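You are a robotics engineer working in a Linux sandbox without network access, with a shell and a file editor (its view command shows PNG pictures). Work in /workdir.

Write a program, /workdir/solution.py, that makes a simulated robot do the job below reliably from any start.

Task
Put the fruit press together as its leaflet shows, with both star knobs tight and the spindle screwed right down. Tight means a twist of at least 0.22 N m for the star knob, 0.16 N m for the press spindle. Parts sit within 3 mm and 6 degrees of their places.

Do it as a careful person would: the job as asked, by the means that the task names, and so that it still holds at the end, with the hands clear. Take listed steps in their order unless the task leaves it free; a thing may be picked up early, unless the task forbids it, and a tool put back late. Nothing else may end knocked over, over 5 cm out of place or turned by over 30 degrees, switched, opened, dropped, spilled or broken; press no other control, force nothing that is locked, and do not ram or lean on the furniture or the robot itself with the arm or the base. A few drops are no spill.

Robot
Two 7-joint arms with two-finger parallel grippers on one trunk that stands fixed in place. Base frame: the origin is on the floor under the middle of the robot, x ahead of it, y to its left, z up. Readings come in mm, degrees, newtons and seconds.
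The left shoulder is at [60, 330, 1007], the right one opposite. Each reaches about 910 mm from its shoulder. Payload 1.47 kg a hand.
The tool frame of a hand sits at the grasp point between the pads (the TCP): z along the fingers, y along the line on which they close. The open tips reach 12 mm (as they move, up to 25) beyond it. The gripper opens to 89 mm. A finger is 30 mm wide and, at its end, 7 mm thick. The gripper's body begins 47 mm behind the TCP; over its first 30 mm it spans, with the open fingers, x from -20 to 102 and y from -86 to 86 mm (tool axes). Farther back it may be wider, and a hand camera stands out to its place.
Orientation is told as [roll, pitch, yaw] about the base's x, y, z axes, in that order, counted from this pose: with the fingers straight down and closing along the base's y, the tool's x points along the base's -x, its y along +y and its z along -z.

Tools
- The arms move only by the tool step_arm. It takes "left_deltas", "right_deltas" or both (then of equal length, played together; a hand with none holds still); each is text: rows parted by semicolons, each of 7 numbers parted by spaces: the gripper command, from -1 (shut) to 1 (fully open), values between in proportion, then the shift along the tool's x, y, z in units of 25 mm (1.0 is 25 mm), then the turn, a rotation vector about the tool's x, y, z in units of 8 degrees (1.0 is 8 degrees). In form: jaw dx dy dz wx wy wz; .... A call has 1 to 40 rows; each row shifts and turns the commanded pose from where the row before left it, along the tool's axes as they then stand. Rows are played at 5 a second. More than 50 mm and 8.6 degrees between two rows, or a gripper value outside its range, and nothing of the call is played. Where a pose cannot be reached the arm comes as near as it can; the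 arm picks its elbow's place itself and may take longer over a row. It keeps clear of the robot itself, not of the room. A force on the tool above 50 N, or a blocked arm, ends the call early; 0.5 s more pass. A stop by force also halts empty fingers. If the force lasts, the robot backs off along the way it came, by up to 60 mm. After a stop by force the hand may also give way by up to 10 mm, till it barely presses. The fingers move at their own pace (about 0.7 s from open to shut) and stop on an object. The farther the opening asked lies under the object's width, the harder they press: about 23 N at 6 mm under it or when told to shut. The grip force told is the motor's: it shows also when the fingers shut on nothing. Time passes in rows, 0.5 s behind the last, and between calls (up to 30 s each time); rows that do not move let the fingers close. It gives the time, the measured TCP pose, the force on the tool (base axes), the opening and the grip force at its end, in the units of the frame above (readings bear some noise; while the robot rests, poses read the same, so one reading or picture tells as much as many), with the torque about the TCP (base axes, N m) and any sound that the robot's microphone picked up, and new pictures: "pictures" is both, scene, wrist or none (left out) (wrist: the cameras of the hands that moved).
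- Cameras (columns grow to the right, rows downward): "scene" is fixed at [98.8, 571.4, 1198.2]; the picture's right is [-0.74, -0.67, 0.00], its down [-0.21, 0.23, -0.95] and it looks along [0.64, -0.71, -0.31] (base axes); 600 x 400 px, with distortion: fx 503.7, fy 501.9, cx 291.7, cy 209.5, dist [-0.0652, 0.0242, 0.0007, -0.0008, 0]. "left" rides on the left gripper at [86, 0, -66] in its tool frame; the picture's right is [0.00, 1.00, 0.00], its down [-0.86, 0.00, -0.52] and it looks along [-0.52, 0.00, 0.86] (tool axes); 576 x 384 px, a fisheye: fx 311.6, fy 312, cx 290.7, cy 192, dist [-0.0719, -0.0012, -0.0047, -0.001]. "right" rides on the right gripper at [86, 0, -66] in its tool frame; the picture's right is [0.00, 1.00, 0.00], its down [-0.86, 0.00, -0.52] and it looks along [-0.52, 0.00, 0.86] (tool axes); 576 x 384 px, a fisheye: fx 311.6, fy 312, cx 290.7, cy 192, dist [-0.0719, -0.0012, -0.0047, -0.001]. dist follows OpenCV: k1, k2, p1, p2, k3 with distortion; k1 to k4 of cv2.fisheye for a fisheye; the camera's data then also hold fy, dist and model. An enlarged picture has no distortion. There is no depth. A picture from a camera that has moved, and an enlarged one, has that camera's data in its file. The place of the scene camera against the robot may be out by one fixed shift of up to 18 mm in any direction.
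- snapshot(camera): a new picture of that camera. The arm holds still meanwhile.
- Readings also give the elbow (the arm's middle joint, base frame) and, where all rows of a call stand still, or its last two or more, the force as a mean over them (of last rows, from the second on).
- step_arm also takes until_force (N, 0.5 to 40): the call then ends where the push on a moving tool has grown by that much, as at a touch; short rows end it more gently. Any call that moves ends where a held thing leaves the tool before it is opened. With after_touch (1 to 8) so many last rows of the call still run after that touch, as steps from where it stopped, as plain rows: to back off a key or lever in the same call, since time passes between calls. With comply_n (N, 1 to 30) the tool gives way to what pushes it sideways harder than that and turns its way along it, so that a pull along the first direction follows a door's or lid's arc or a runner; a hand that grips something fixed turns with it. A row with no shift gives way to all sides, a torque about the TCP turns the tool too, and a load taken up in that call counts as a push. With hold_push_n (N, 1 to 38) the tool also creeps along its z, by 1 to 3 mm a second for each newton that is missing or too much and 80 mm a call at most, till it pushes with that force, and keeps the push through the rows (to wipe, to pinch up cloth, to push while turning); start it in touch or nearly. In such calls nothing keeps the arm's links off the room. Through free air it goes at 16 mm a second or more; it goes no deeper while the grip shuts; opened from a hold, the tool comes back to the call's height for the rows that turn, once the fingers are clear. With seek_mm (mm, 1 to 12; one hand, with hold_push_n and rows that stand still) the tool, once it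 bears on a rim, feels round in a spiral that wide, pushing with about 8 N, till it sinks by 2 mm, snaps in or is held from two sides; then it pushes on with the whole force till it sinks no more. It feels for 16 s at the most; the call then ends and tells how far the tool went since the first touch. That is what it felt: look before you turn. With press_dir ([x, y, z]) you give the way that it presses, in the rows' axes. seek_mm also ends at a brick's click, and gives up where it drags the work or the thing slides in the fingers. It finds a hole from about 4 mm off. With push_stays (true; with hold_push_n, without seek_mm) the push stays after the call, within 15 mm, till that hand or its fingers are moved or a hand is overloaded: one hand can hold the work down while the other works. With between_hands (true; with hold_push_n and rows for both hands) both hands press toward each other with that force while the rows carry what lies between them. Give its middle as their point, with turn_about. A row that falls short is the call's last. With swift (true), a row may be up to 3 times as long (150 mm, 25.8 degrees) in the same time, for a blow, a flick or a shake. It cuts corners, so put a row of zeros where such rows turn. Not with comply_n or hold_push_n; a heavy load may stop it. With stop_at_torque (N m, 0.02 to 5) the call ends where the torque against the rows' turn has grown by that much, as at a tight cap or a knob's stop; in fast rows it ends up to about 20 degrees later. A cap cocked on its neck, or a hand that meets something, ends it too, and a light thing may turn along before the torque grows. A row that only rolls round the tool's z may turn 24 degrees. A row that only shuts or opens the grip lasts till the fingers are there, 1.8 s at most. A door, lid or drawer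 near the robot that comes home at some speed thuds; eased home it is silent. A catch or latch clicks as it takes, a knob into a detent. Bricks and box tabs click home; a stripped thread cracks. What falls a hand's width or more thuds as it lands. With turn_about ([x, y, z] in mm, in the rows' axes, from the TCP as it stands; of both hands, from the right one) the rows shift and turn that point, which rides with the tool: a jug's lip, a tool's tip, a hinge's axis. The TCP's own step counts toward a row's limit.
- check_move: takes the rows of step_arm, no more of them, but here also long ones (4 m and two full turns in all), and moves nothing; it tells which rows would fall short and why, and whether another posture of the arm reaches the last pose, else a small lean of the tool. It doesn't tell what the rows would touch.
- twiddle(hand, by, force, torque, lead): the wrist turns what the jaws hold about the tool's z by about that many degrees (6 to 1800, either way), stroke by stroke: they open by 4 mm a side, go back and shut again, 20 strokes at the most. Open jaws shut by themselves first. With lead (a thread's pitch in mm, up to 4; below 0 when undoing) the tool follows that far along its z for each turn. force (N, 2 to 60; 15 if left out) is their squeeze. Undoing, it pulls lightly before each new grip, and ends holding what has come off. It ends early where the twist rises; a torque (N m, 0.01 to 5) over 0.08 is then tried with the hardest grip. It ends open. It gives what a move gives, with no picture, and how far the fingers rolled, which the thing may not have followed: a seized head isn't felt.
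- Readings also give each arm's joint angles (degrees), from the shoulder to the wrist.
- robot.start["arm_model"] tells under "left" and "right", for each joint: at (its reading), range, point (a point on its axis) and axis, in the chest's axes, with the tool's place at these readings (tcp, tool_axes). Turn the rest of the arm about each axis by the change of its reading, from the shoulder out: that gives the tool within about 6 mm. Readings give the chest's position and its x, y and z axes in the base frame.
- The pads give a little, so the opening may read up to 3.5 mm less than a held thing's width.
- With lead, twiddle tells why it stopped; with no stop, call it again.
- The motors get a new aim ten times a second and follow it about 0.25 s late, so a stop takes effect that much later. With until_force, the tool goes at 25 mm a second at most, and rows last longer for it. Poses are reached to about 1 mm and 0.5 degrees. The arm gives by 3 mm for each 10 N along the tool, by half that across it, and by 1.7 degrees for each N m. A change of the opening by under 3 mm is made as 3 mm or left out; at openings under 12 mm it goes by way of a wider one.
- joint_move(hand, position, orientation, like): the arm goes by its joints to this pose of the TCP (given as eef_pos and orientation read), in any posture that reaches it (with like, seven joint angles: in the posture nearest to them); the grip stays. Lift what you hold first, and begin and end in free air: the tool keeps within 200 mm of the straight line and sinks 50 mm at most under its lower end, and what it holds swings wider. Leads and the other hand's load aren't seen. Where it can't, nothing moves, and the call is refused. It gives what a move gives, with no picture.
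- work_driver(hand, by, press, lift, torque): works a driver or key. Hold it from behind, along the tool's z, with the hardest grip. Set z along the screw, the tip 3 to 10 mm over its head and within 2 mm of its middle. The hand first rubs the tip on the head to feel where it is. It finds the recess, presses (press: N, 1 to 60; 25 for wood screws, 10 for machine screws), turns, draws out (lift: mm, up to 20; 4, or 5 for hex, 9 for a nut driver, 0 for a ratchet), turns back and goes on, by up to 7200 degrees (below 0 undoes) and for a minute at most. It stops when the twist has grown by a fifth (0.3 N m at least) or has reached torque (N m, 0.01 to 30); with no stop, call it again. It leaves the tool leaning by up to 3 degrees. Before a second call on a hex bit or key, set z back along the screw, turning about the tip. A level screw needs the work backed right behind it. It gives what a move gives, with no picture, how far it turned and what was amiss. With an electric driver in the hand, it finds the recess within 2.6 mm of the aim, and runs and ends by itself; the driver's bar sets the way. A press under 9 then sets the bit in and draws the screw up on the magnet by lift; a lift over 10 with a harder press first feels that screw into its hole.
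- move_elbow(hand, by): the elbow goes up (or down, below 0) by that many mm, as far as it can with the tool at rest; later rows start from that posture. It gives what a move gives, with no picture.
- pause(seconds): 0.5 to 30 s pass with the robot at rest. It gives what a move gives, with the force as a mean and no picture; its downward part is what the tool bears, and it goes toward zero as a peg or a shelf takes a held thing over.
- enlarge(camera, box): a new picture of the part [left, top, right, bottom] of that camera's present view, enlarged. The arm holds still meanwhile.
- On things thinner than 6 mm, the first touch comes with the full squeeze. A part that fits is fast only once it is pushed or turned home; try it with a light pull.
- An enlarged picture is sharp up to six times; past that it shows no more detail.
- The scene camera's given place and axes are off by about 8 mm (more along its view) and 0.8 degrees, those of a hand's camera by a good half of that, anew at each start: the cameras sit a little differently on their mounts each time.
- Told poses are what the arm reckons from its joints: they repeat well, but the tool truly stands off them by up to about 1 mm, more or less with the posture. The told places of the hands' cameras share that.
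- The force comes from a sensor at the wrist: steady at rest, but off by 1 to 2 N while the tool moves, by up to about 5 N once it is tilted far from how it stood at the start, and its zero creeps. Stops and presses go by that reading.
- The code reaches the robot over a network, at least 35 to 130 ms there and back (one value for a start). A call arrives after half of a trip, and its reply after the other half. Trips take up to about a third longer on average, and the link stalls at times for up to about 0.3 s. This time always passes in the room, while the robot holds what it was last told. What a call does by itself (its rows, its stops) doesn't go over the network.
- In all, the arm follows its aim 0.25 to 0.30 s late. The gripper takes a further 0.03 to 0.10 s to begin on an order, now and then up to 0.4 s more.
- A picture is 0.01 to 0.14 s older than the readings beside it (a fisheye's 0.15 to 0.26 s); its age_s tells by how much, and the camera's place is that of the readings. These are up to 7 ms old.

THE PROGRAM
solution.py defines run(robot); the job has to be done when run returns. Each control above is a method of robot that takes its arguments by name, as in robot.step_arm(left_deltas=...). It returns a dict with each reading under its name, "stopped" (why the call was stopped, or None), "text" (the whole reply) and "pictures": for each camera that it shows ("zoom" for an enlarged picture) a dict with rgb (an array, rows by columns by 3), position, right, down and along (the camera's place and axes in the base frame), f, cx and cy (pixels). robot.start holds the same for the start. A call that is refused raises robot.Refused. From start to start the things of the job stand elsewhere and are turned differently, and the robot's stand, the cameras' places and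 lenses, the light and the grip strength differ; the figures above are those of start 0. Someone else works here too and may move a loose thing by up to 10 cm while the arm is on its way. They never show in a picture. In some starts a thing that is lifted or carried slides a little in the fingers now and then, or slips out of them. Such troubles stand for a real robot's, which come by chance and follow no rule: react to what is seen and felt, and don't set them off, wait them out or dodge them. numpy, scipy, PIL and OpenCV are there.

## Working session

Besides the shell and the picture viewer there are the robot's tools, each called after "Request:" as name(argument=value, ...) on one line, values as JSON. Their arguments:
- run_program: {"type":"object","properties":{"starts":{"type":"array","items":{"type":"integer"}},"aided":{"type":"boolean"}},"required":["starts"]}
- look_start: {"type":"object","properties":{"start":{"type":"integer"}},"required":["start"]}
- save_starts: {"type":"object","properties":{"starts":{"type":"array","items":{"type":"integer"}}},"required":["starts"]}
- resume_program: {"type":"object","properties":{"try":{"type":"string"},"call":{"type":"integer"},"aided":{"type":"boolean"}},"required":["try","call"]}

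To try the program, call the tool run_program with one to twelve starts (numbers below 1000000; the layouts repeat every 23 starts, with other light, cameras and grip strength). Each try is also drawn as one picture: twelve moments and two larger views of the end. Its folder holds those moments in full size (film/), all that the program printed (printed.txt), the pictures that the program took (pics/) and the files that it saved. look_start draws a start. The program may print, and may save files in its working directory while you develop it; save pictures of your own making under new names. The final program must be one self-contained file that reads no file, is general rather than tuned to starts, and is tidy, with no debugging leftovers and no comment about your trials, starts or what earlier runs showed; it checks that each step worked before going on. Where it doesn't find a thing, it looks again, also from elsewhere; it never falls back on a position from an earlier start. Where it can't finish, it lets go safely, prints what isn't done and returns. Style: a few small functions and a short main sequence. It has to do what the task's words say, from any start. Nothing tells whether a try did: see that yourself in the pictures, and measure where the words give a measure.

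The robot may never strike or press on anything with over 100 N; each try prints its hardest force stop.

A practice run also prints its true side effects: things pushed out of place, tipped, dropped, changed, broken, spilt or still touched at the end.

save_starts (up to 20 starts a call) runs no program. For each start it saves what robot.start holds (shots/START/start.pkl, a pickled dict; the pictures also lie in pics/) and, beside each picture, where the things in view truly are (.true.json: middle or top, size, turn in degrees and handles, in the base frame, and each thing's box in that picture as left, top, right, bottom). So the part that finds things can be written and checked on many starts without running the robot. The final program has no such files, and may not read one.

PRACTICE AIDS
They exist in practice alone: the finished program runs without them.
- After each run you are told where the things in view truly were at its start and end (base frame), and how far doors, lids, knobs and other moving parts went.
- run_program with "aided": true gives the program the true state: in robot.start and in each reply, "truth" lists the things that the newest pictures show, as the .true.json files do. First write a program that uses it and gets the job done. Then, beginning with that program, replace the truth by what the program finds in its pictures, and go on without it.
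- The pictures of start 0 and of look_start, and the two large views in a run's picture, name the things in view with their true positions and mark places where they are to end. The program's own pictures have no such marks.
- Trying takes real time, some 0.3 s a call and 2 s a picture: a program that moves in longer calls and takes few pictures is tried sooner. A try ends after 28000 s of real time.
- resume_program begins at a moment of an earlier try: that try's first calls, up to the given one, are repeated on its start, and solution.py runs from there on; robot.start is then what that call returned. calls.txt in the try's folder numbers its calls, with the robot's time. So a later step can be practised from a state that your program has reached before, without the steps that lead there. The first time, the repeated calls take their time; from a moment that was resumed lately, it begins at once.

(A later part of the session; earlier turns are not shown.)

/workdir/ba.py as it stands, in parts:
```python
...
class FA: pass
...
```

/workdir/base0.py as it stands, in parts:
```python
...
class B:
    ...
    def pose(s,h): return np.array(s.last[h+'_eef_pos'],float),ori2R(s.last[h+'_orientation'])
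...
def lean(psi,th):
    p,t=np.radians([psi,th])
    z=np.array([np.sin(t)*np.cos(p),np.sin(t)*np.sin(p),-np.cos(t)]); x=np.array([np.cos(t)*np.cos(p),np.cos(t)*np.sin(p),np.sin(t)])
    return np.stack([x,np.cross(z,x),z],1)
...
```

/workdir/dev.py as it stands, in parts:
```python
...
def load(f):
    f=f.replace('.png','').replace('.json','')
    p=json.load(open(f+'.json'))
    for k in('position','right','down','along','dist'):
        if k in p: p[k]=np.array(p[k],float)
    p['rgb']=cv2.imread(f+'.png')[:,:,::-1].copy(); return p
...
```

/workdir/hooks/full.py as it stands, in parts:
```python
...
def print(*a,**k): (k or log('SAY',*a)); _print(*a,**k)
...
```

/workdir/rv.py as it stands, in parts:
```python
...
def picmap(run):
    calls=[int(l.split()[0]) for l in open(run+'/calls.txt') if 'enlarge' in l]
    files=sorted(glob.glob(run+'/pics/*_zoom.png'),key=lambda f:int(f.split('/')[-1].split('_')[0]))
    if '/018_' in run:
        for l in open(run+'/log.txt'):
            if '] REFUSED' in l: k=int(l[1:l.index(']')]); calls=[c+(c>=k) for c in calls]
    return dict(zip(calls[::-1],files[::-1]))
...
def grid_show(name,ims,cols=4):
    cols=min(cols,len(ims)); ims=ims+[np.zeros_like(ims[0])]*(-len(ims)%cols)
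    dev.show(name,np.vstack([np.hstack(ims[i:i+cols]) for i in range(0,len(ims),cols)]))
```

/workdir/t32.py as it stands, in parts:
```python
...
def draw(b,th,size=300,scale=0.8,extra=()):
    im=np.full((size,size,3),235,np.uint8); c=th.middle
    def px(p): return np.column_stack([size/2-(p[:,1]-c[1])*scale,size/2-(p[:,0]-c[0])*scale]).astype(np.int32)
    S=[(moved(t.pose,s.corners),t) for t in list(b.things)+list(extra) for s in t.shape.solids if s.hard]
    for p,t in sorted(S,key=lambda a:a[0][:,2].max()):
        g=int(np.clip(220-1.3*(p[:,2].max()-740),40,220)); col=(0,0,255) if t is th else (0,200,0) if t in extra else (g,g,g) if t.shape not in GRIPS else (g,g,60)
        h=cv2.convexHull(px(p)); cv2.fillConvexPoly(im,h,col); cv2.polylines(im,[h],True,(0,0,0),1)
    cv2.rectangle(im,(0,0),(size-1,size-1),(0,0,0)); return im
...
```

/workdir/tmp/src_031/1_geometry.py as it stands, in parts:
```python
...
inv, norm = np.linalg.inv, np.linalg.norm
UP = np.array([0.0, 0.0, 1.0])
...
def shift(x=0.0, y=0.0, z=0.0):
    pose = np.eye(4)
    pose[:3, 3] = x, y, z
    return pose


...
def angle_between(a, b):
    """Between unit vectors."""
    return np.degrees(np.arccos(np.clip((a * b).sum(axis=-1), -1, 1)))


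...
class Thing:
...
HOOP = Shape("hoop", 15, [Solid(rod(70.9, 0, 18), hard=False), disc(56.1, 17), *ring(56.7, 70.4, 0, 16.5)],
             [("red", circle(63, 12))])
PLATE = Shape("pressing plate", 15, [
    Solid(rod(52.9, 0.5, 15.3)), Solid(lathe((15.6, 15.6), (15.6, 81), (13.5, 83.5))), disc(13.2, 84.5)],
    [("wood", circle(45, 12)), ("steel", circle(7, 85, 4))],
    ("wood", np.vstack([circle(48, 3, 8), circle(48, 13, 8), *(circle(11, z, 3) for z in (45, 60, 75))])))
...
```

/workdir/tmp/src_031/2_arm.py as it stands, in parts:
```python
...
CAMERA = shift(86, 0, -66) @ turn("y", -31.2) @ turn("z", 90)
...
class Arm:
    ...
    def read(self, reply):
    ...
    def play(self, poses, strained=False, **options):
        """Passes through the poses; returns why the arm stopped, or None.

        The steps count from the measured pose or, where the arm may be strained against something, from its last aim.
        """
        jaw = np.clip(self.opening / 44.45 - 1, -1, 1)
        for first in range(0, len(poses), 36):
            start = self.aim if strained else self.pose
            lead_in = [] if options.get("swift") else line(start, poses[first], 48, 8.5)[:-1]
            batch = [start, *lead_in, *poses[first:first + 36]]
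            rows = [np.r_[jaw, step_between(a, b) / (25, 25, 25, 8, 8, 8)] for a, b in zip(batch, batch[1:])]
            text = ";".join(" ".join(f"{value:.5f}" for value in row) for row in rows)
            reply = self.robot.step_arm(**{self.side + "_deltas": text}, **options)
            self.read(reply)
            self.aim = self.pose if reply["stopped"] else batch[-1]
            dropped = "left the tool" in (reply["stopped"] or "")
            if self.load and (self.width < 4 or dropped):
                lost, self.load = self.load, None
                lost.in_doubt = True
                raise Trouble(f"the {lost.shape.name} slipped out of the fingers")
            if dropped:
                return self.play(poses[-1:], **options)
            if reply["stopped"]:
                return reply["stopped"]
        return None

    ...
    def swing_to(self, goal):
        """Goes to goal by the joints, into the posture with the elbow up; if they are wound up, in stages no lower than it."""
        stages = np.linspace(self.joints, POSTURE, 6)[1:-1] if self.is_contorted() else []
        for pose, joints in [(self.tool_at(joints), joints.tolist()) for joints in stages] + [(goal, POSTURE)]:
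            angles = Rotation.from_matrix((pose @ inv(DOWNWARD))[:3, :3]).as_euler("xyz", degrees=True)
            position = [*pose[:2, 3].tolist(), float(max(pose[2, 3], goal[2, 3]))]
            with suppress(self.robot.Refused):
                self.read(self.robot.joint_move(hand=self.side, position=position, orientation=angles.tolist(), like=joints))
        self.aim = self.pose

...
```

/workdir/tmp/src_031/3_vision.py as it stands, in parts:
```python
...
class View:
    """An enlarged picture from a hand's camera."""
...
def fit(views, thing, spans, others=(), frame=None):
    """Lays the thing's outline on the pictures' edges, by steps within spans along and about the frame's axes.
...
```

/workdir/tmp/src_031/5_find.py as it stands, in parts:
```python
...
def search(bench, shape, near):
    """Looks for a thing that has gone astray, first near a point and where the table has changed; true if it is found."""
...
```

View /workdir/tmp/ends.png

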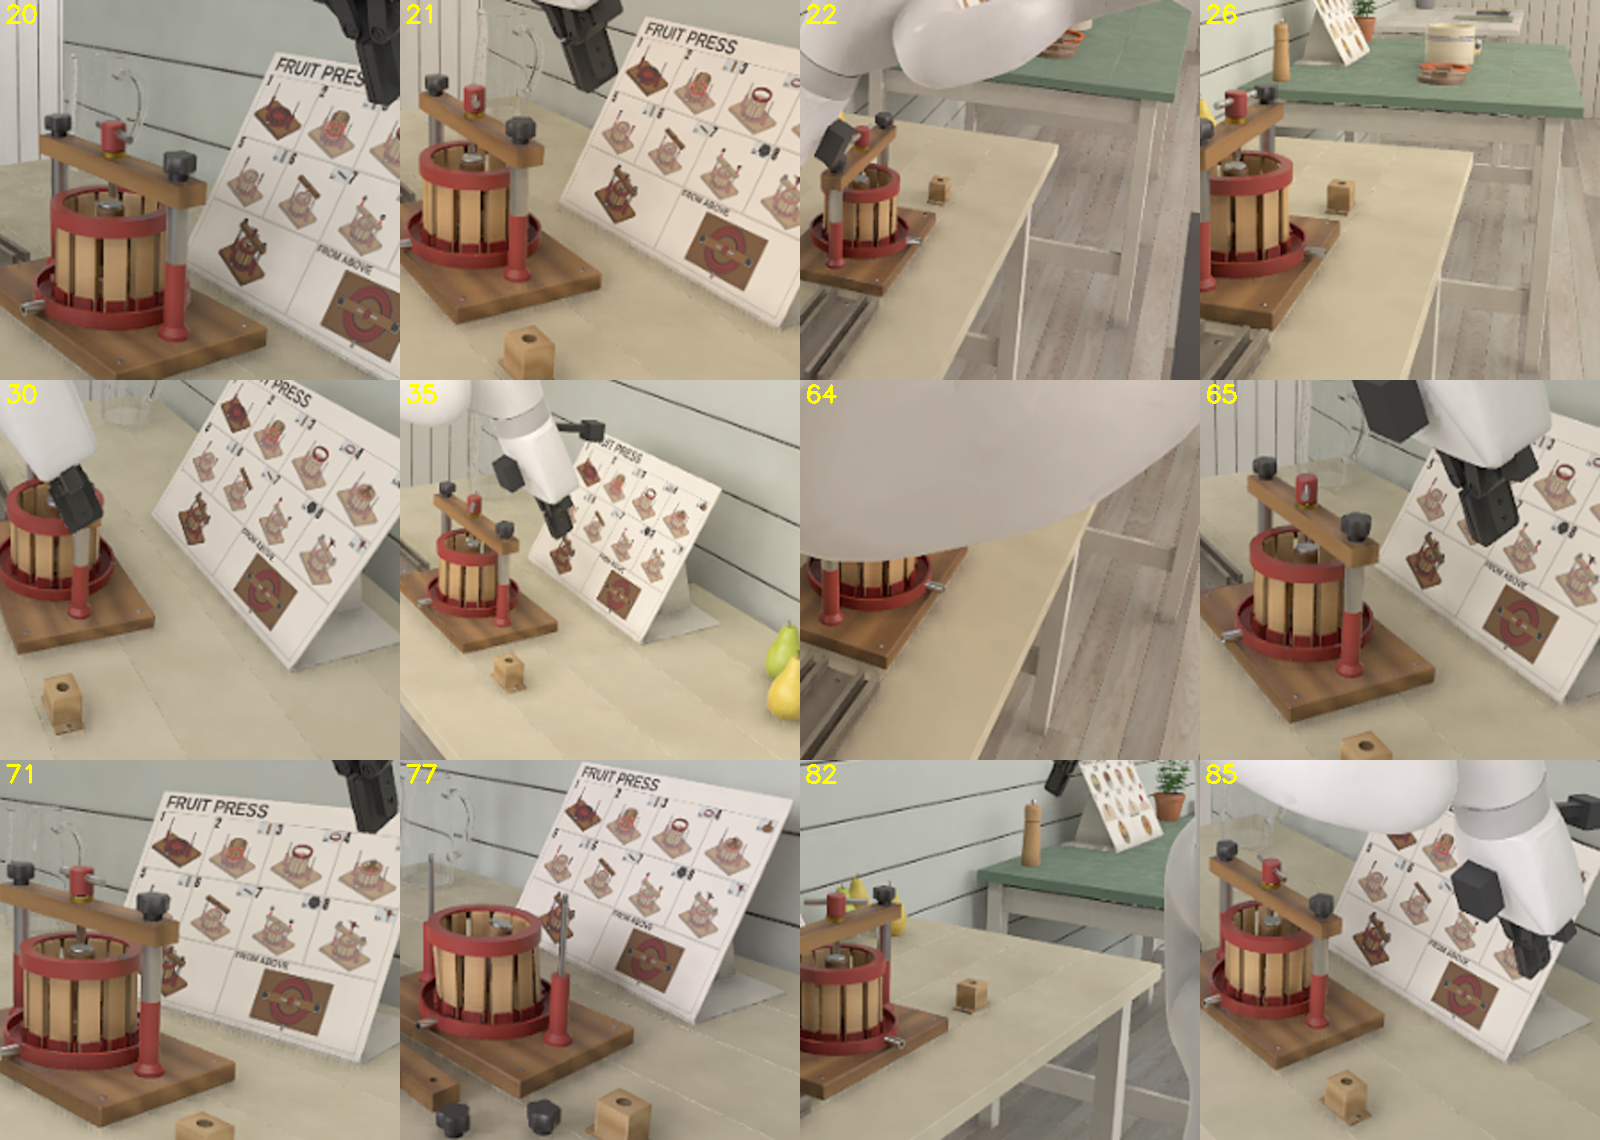

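```bash
cd /workdir; python - <<'E'
import cv2,glob,numpy as np
from rv import picmap
m=picmap('runs/031_start77'); ks=sorted(m); print(ks[-60:])
E
awk '{print $1,$2,$4}' runs/031_start77/calls.txt | sed -n '325,375p' | tr '\n' ';' | sed 's/step_arm/s/g; s/enlarge/PIC/g; s/joint_move/J/g'; python - <<'E'
import cv2,glob,numpy as np
from rv import picmap
ims=[]
for s in (30,64):
    im=cv2.imread(f'/workdir/runs/031_start{s}/film.png'); ims.append(im[400:1000])
cv2.imwrite('/workdir/tmp/ends.png',np.vstack(ims))
E
```

```text
[442, 444, 446, 448, 452, 454, 462, 464, 468, 470, 472, 474, 478, 480, 488, 490, 492, 494, 502, 504, 506, 508, 510, 512, 516, 518, 520, 522, 526, 528, 530, 532, 534, 536, 538, 540, 542, 544, 552, 554, 558, 560, 562, 564, 568, 570, 578, 580, 584, 586, 588, 590, 594, 596, 604, 606, 608, 610, 618, 620]
325 686.6 s;326 688.2 s;327 689.2 s;328 691.0 s;329 691.1 PIC;330 697.2 s;331 697.2 PIC;332 698.8 s;333 701.2 s;334 702.2 s;335 703.8 s;336 711.0 s;337 711.0 PIC;338 711.2 PIC;339 712.5 s;340 716.4 s;341 719.2 s;342 720.2 s;343 722.0 s;344 722.1 PIC;345 726.5 s;346 728.0 J;347 731.7 s;348 731.7 PIC;349 734.1 s;350 734.2 PIC;351 736.5 s;352 736.6 PIC;353 745.6 s;354 745.7 PIC;355 747.2 s;356 749.7 s;357 750.9 s;358 752.5 s;359 760.2 s;360 760.2 PIC;361 760.4 PIC;362 761.6 s;363 763.4 s;364 765.2 s;365 766.2 s;366 768.0 s;367 768.1 PIC;368 774.1 s;369 775.8 J;370 778.8 s;371 778.8 PIC;372 780.4 s;373 782.8 s;374 784.0 s;375 785.6 s;
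```

View /workdir/tmp/ends.png

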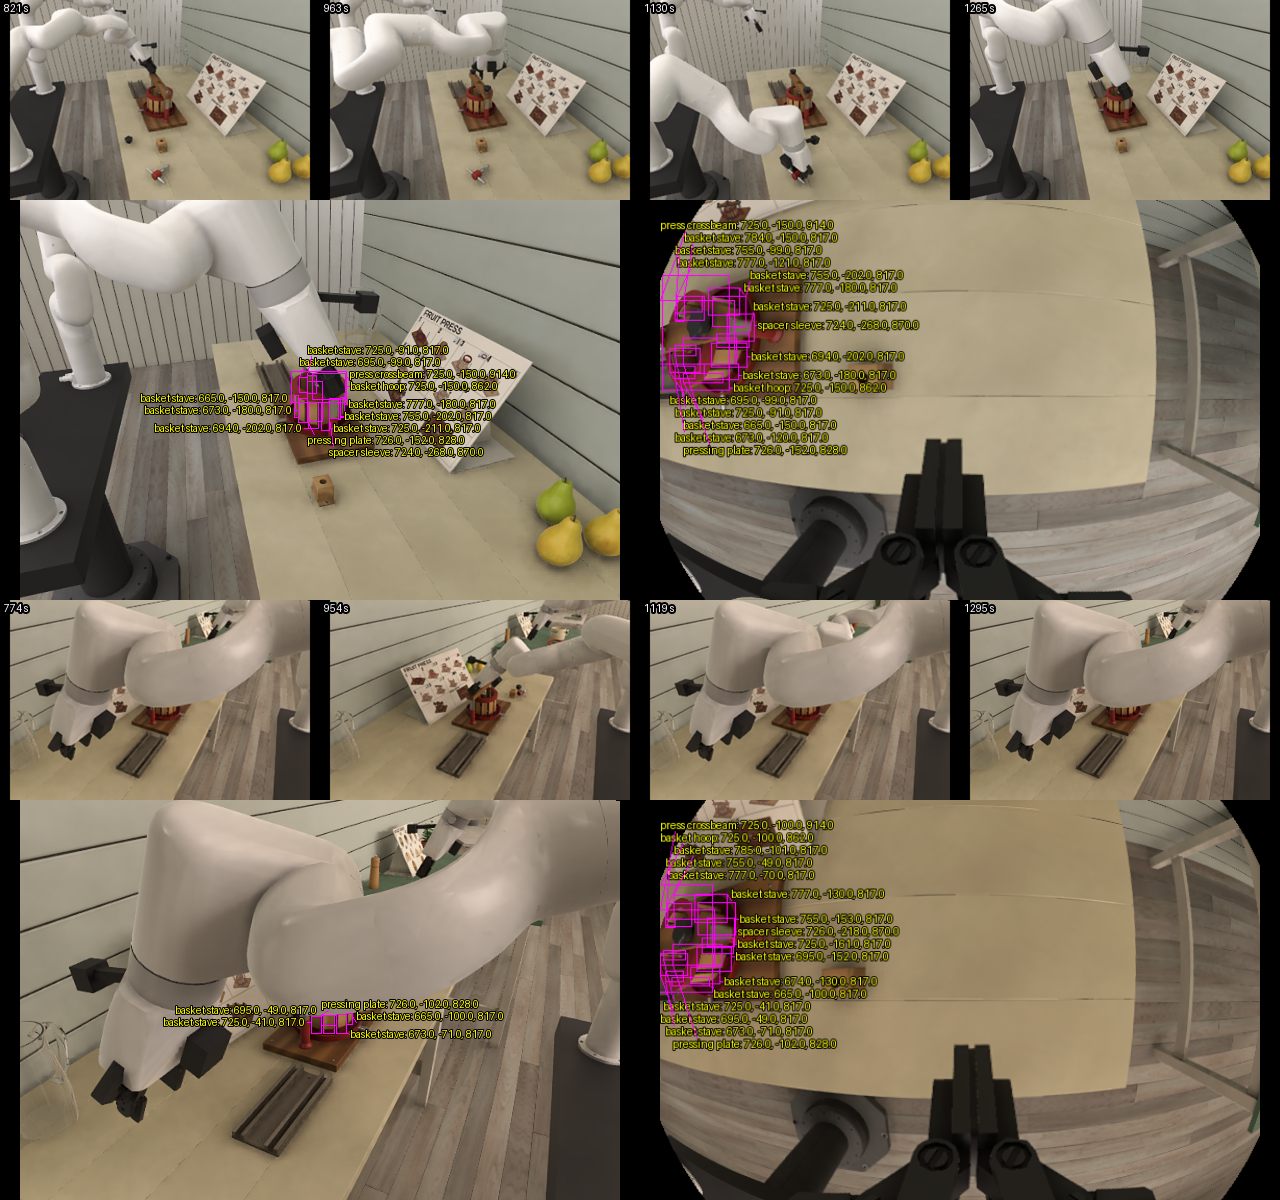

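```bash
cd /workdir; awk '{print $1,$2,$4}' runs/031_start77/calls.txt | sed -n '376,392p' | tr '\n' ';' | sed 's/step_arm/s/g; s/enlarge/PIC/g; s/joint_move/J/g'; cat > t62.py <<'E'
from rv import *
import sys
run='runs/'+sys.argv[1]; ims=[]; m=picmap(run); a,b,n=map(int,sys.argv[2:5]); 
for c in [c for c in sorted(m) if a<=c<=b][:n]:
    im=cv2.resize(dev.load(m[c])['rgb'],(480,480),interpolation=cv2.INTER_CUBIC); cv2.putText(im,str(c),(4,20),0,.7,(255,0,255),2); ims.append(im)
grid_show('f',ims,3)
E
python t62.py 031_start77 367 392 6; ls runs/031_start77/pics | tail -3
```

```text
376 793.4 s;377 793.4 PIC;378 793.7 PIC;379 795.0 s;380 796.1 s;381 799.0 s;382 809.6 s;383 810.6 s;384 812.4 s;385 812.5 PIC;386 814.7 s;387 818.8 s;388 819.7 J;389 821.1 s;390 821.2 PIC;391 823.1 s;392 823.1 PIC;673_zoom.png
675_zoom.json
675_zoom.png
```

View /workdir/tmp/f.png

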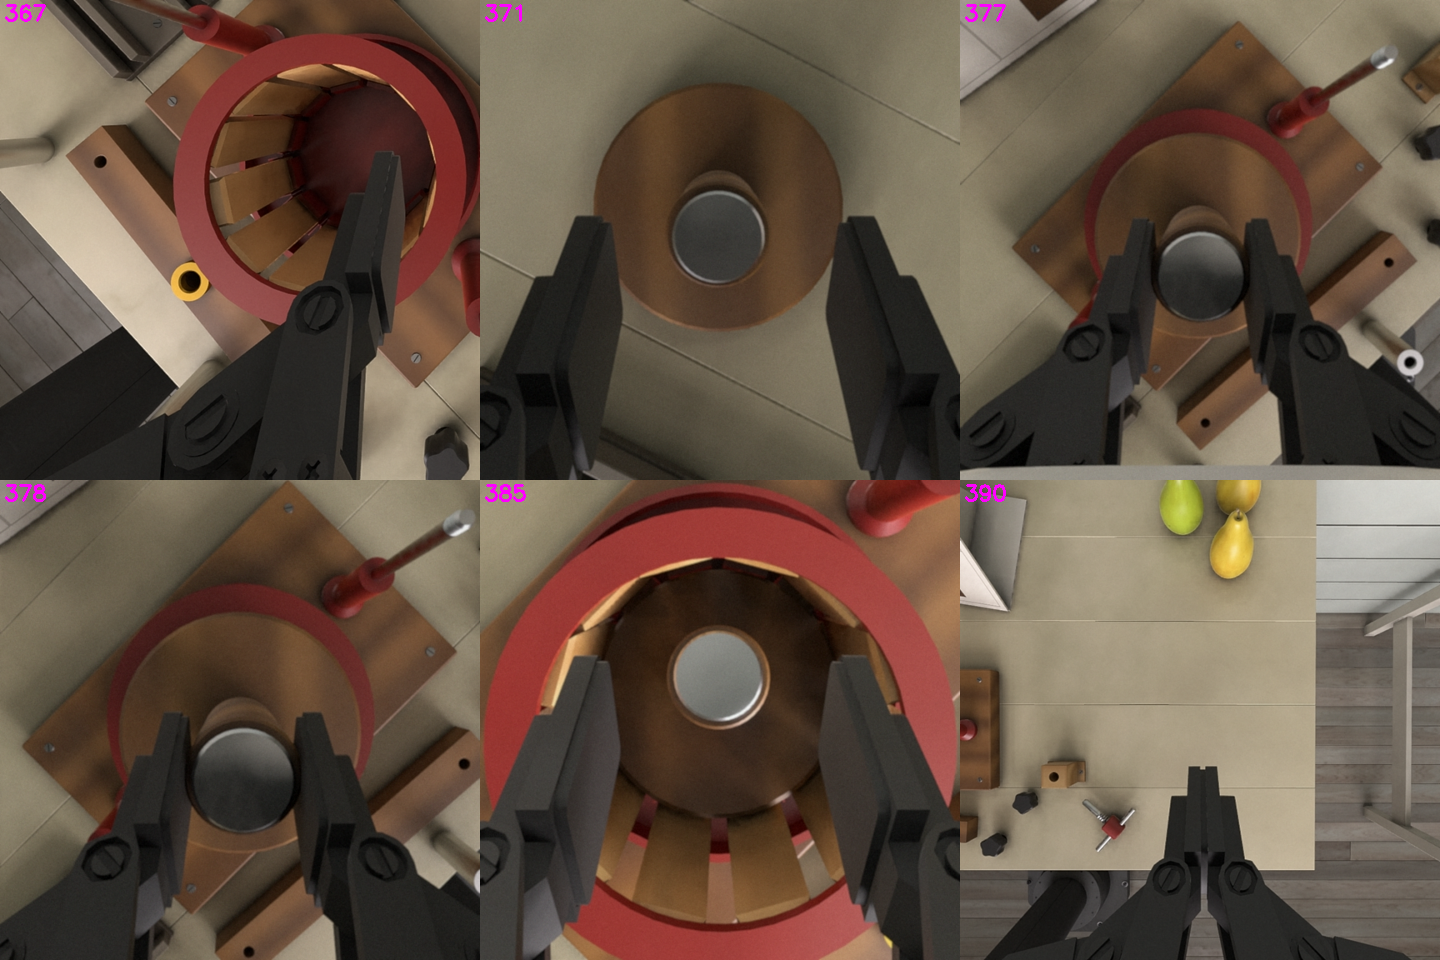

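```bash
cd /workdir; cat > t64.py <<'E'
import glob,re,sys
import numpy as np
A=lambda s:np.array(s.split(),float)
for run in sorted(glob.glob('runs/02[1238]_*')):
    try: L=open(run+'/log.txt',errors='ignore').read().splitlines()
    except Exception: continue
    on=False; s=''
    for i,l in enumerate(L):
        if 'PUT_IN pressing' in l: on=True; seat=A(re.search(r'plate \[([^]]*)\]',l).group(1))
        if not on: continue
        if 'TAKE pressing' in l: put=A(re.search(r'put \(([^)]*)\)',l).group(1)); s+=' |%s l%s'%(l.split('plate ')[1][0],re.findall(r'lean(\d+)',l)[1])+('ST' if 'STATION' in l else '')
        m=re.search(r"\{'(until_force|hold_push_n)': (\d).*?\} +\[([^]]*)\].*F \[([^]]*)\]",l)
        if m and (m.group(2)=='5' or m.group(1)[0]=='h'):
            d=A(m.group(3))-put; s+=' %s(%.0f %.0f %.0f)'%('SEEK' if m.group(1)[0]=='h' else 'low',*d)
        if 'DONE pressing' in l:
            f=[x for x in L[i-4:i] if ' fit pressing' in x]
            if f:
                at=A(re.search(r' at \[([^]]*)\]',f[-1]).group(1)); tf=A(re.search(r'truth-fit \[([^]]*)\]',L[i-1]).group(1)); e=at+tf; e[1]=(e[1]+25)%50-25
                s+=' end(%.1f %.1f) fit-seat(%.1f %.1f)'%(e[0]-725,e[1],*(at-seat)[:2])
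            break
    print(run[5:].replace('_start','.'),s)
E
python t64.py
```

```text
021.31  |l l30 low(-0 -2 -1) end(0.6 -2.9) fit-seat(0.7 -1.6)
021.33  |l l30 low(0 0 -1) end(0.0 0.2) fit-seat(0.6 1.2)
021.34  |l l30 low(0 0 -2) end(0.1 0.2) fit-seat(1.3 0.0)
021.37  |l l40 low(-1 0 -2) end(-0.7 -0.9) fit-seat(-0.1 -0.3)
021.39  |l l30 |l l40 low(1 2 0) end(-0.2 0.9) fit-seat(0.3 1.3)
021.42  |l l40 low(0 -1 -2) end(0.0 -1.6) fit-seat(0.7 -0.6)
022.49  |l l30 low(1 -0 -1) end(-0.1 -0.6) fit-seat(0.9 0.0)
022.53  |l l40 low(1 -0 6) SEEK(3 -1 6) end(-0.6 0.2) fit-seat(2.0 -1.0)
022.54  |l l30 |l l30 low(1 0 1) end(1.4 0.0) fit-seat(1.7 -0.7)
022.56  |l l30 low(1 -1 -1) end(1.0 -0.8) fit-seat(1.1 -0.7)
022.58  |l l30 low(1 -1 -2) end(0.0 0.3) fit-seat(1.3 -0.1)
022.60  |l l40 low(0 0 -0) end(1.3 0.1) fit-seat(1.9 0.2)
023.23  |l l40 low(1 -1 -1) end(-0.3 -1.6) fit-seat(0.2 -1.3)
023.24  |l l40 low(2 -0 -2) end(-0.2 -0.6) fit-seat(0.5 0.5)
023.25  |l l30 low(1 -1 -1) end(0.4 -2.2) fit-seat(0.0 -1.5)
023.27  |l l50 low(-2 -1 -1) end(-0.2 -1.9) fit-seat(-2.3 -1.1)
023.28  |r l20 low(2 -1 0) end(0.9 -0.9) fit-seat(2.9 0.1)
023.29 
023.32  |l l40 low(-0 -1 0) end(0.6 -0.8) fit-seat(0.0 -0.8)
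023.36  |l l40 |l l30 low(2 0 1) end(2.1 0.0) fit-seat(2.2 -0.1)
023.38  |l l20 low(-1 1 -3) end(1.1 0.1) fit-seat(1.0 -0.2)
023.40  |l l30 low(0 -1 -2) end(0.0 -0.7) fit-seat(0.7 -0.3)
023.41  |l l30 low(1 0 -1) end(-0.3 0.4) fit-seat(0.5 0.9)
023.62  |l l30 low(1 -1 2) end(-0.3 0.4) fit-seat(0.8 -0.3)
028.29  |l l30 low(-1 -0 -0) end(-1.9 1.1) fit-seat(-1.8 0.4)
028.46  |l l40 low(2 -1 -0) end(1.6 -1.7) fit-seat(2.1 -0.3)
028.47  |l l40 low(1 -1 -2) end(-0.6 -1.3) fit-seat(-0.7 -1.8)
028.48  |l l30 low(1 -1 62) SEEK(13 -8 16) end(-2.5 -2.1) fit-seat(-0.1 -2.4)
028.50  |l l50 low(-1 0 0) end(-0.3 -0.1) fit-seat(-1.6 -0.2)
028.51  |r l20 low(1 0 -1) end(-0.5 1.1) fit-seat(0.7 1.0)
028.52  |l l30 low(0 -1 -0) end(-0.2 -0.5) fit-seat(0.9 -0.5)
028.55  |l l40 low(1 -1 -1) end(0.7 -1.1) fit-seat(0.8 -0.7)
028.57  |l l30 low(1 -1 -1) end(1.3 0.1) fit-seat(0.9 -0.4)
028.59  |l l40 low(1 -1 -1) end(1.2 -0.9) fit-seat(2.4 -1.1)
028.61  |l l20 low(0 -0 -1) end(1.0 -0.9) fit-seat(2.0 -1.3)
028.63  |l l30 low(1 -0 1) end(1.1 0.2) fit-seat(1.9 -0.5)
```

```bash
cd /workdir; cat > t65.py <<'E'
from rv import *
import sys
# plate pictures of an unlogged run: find by the ring look and list call durations
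for s in [20,21,22,26,30,35,64,65,71,77,82,85]:
    run='runs/031_start%d'%s; C=[l.split() for l in open(run+'/calls.txt')]; T=[float(c[1]) for c in C]; K=''.join({'s':'s','e':'P','j':'J'}.get(c[3][0],'?') for c in C)
    import re
    out=[]
    for m in re.finditer(r'PP(s+)P',K):
        a=m.start(1); d=np.diff(T[a-1:m.end(1)])
        out.append((a+1,d))
    print(s,' '.join('%d:%s'%(a,'/'.join('%.0f'%x for x in d)) for a,d in out[11:] if len(d)!=5 and len(d)<9 and max(d)>4.5))
E
python t65.py
```

```text
20 
21 537:1/1/4/17/2/3
22 419:1/1/7/18/2/2
26 374:1/1/3/6/1/2
30 299:1/1/7/17/2/2/6
35 221:1/4/3/17/1/2 391:1/1/3/5/1/2 623:1/1/2/20/2/3
64 353:1/1/3/5/1/2
65 
71 
77 379:1/1/3/11/1/2
82 318:1/1/2/13/1/2
85 
```

```bash
cd /workdir; cat > t66.py <<'E'
from rv import *
ims=[]
for s,c in [(22,419),(26,374),(30,299),(35,391),(64,353),(82,318)]:
    run='runs/031_start%d'%s; m=picmap(run); ks=sorted(m)
    for k in ([k for k in ks if k<c][-2],[k for k in ks if k>c][0]):
        im=cv2.resize(dev.load(m[k])['rgb'],(360,360),interpolation=cv2.INTER_AREA); cv2.putText(im,'%d:%d'%(s,k),(4,20),0,.7,(255,0,255),2); ims.append(im)
grid_show('f',ims,4)
E
python t66.py
```

```text
(no output)
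```

View /workdir/tmp/f.png

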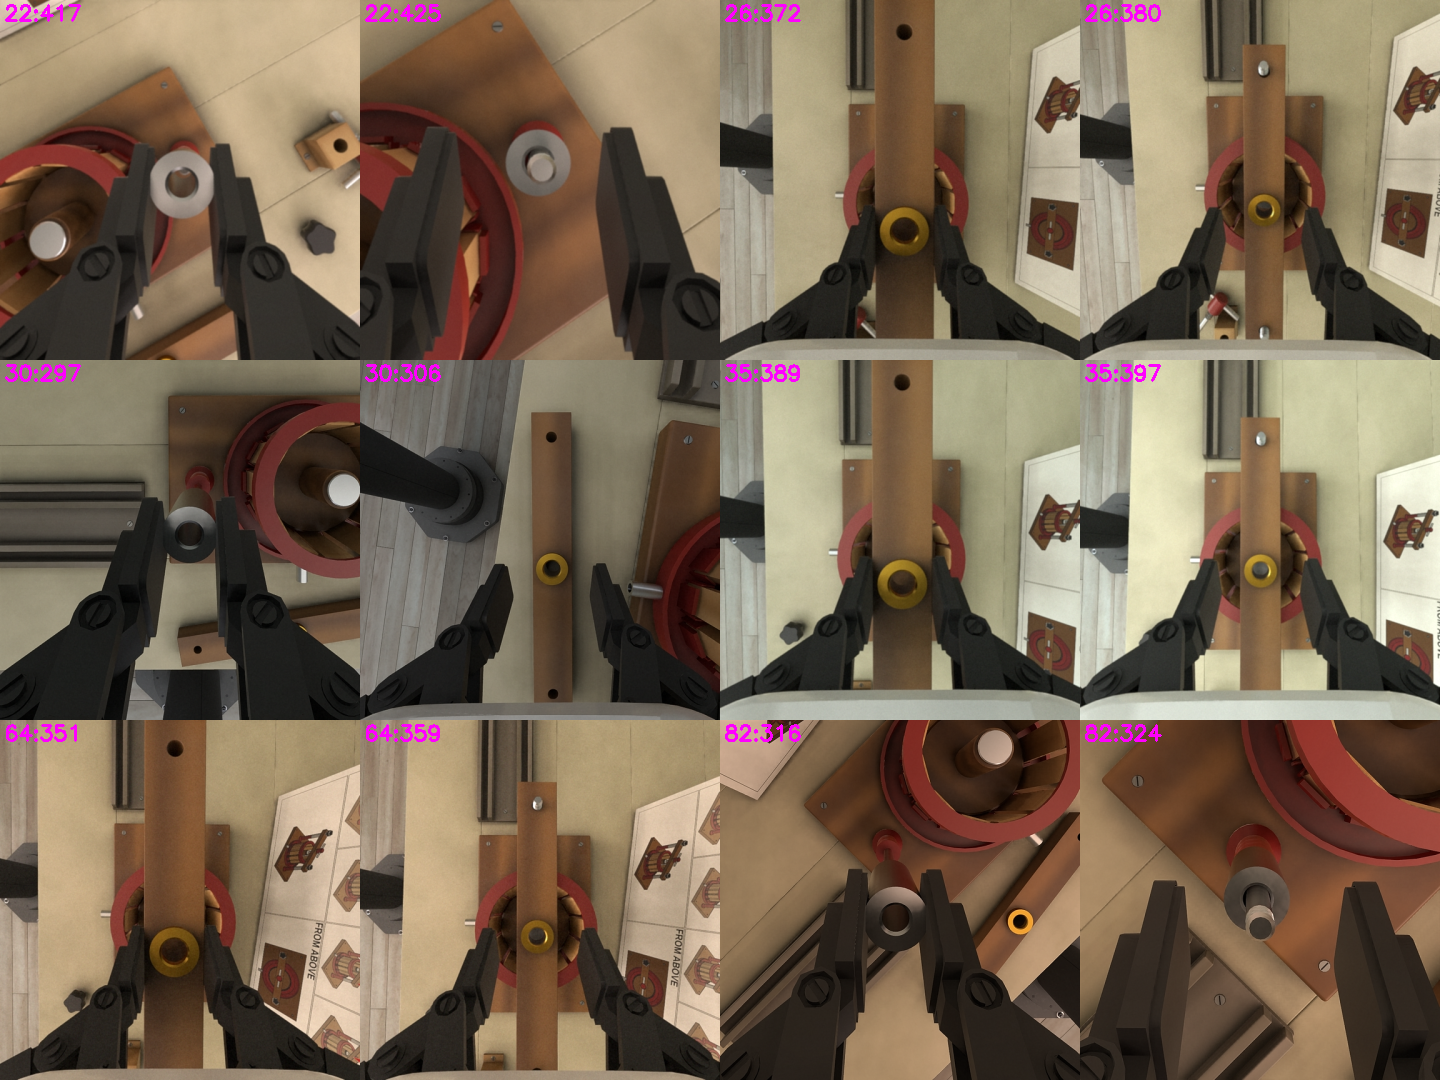

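```bash
cd /workdir; cat > t67.py <<'E'
from rv import *
import sys,re
def vw(run,c,width=31):
    p=dev.load(picmap(run)[c]); cam=np.eye(4); cam[:3,:3]=np.column_stack([p['right'],p['down'],p['along']]); cam[:3,3]=p['position']
    a=FA(); a.side='left'; a.pose=cam@inv(CAMERA); a.width=width; a.mount=np.eye(4); v=View(p,a); v.call=c; return v
if __name__=='__main__':
    run='runs/031_start77'; ims=[]
    for c in (377,378):
        v=vw(run,c); print('tool',v.hand.pose[:3,3].round(1),angle_between(v.hand.pose[:3,2],-UP))
        pl=Thing(PLATE,shift(725,-50,786+105)); ho=Thing(HOOP,shift(725,-50,853))
        pl.pose=fit([v],pl,(12,12,10,0,0,0)).pose; m=fit([v],pl,(2,2,4,3,3,0),frame=shift(*pl.pose[:3,3])); pl.pose=m.pose
        ho.pose=fit([v],ho,(12,12,10,0,0,0),[pl]).pose; m2=fit([v],ho,(2,2,3,0,0,0),[pl]); ho.pose=m2.pose
        print(c,'plate',pl.pose[:3,3].round(1),pl.pose[:3,2].round(3),round(m.score,2),'hoop',ho.pose[:3,3].round(1),round(m2.score,2),round(m2.share,2))
        ims.append(cv2.resize(draw(v,[pl,ho],[pl]),(600,600)))
    v=vw(run,385,48); ho=Thing(HOOP,shift(719,-45,853)); ho.pose=fit([v],ho,(10,10,10,0,0,0)).pose
    pl=Thing(PLATE,shift(725,-50,790)); m=fit([v],pl,(10,10,10,12,12,0),[ho]); pl.pose=m.pose; print(ho.pose[:3,3].round(1),pl.pose[:3,3].round(1),pl.pose[:3,2].round(3),m.score,v.hand.pose[:3,3].round(1),angle_between(v.hand.pose[:3,2],-UP)); ims.append(cv2.resize(draw(v,[pl,ho],[ho]),(600,600)))
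    grid_show('f',ims,3)
E
export OMP_NUM_THREADS=1 OPENBLAS_NUM_THREADS=1; python t67.py
```

```text
tool [716.9 -43.6 975. ] 30.19593786845979
377 plate [724.6 -51.6 894. ] [ 0.   -0.01  1.  ] 0.86 hoop [725.3 -52.7 856. ] 0.97 0.38
tool [716.9 -43.5 975.1] 30.19593786845979
378 plate [724.6 -51.5 894.1] [ 0.   -0.01  1.  ] 0.88 hoop [725.3 -52.8 856.1] 0.98 0.38
[719.6 -47.5 856.8] [723.7 -51.2 794.4] [ 0.13 -0.13  0.98] 0.7989159977165191 [724.1 -50.  925.8] 31.320113337455496
```

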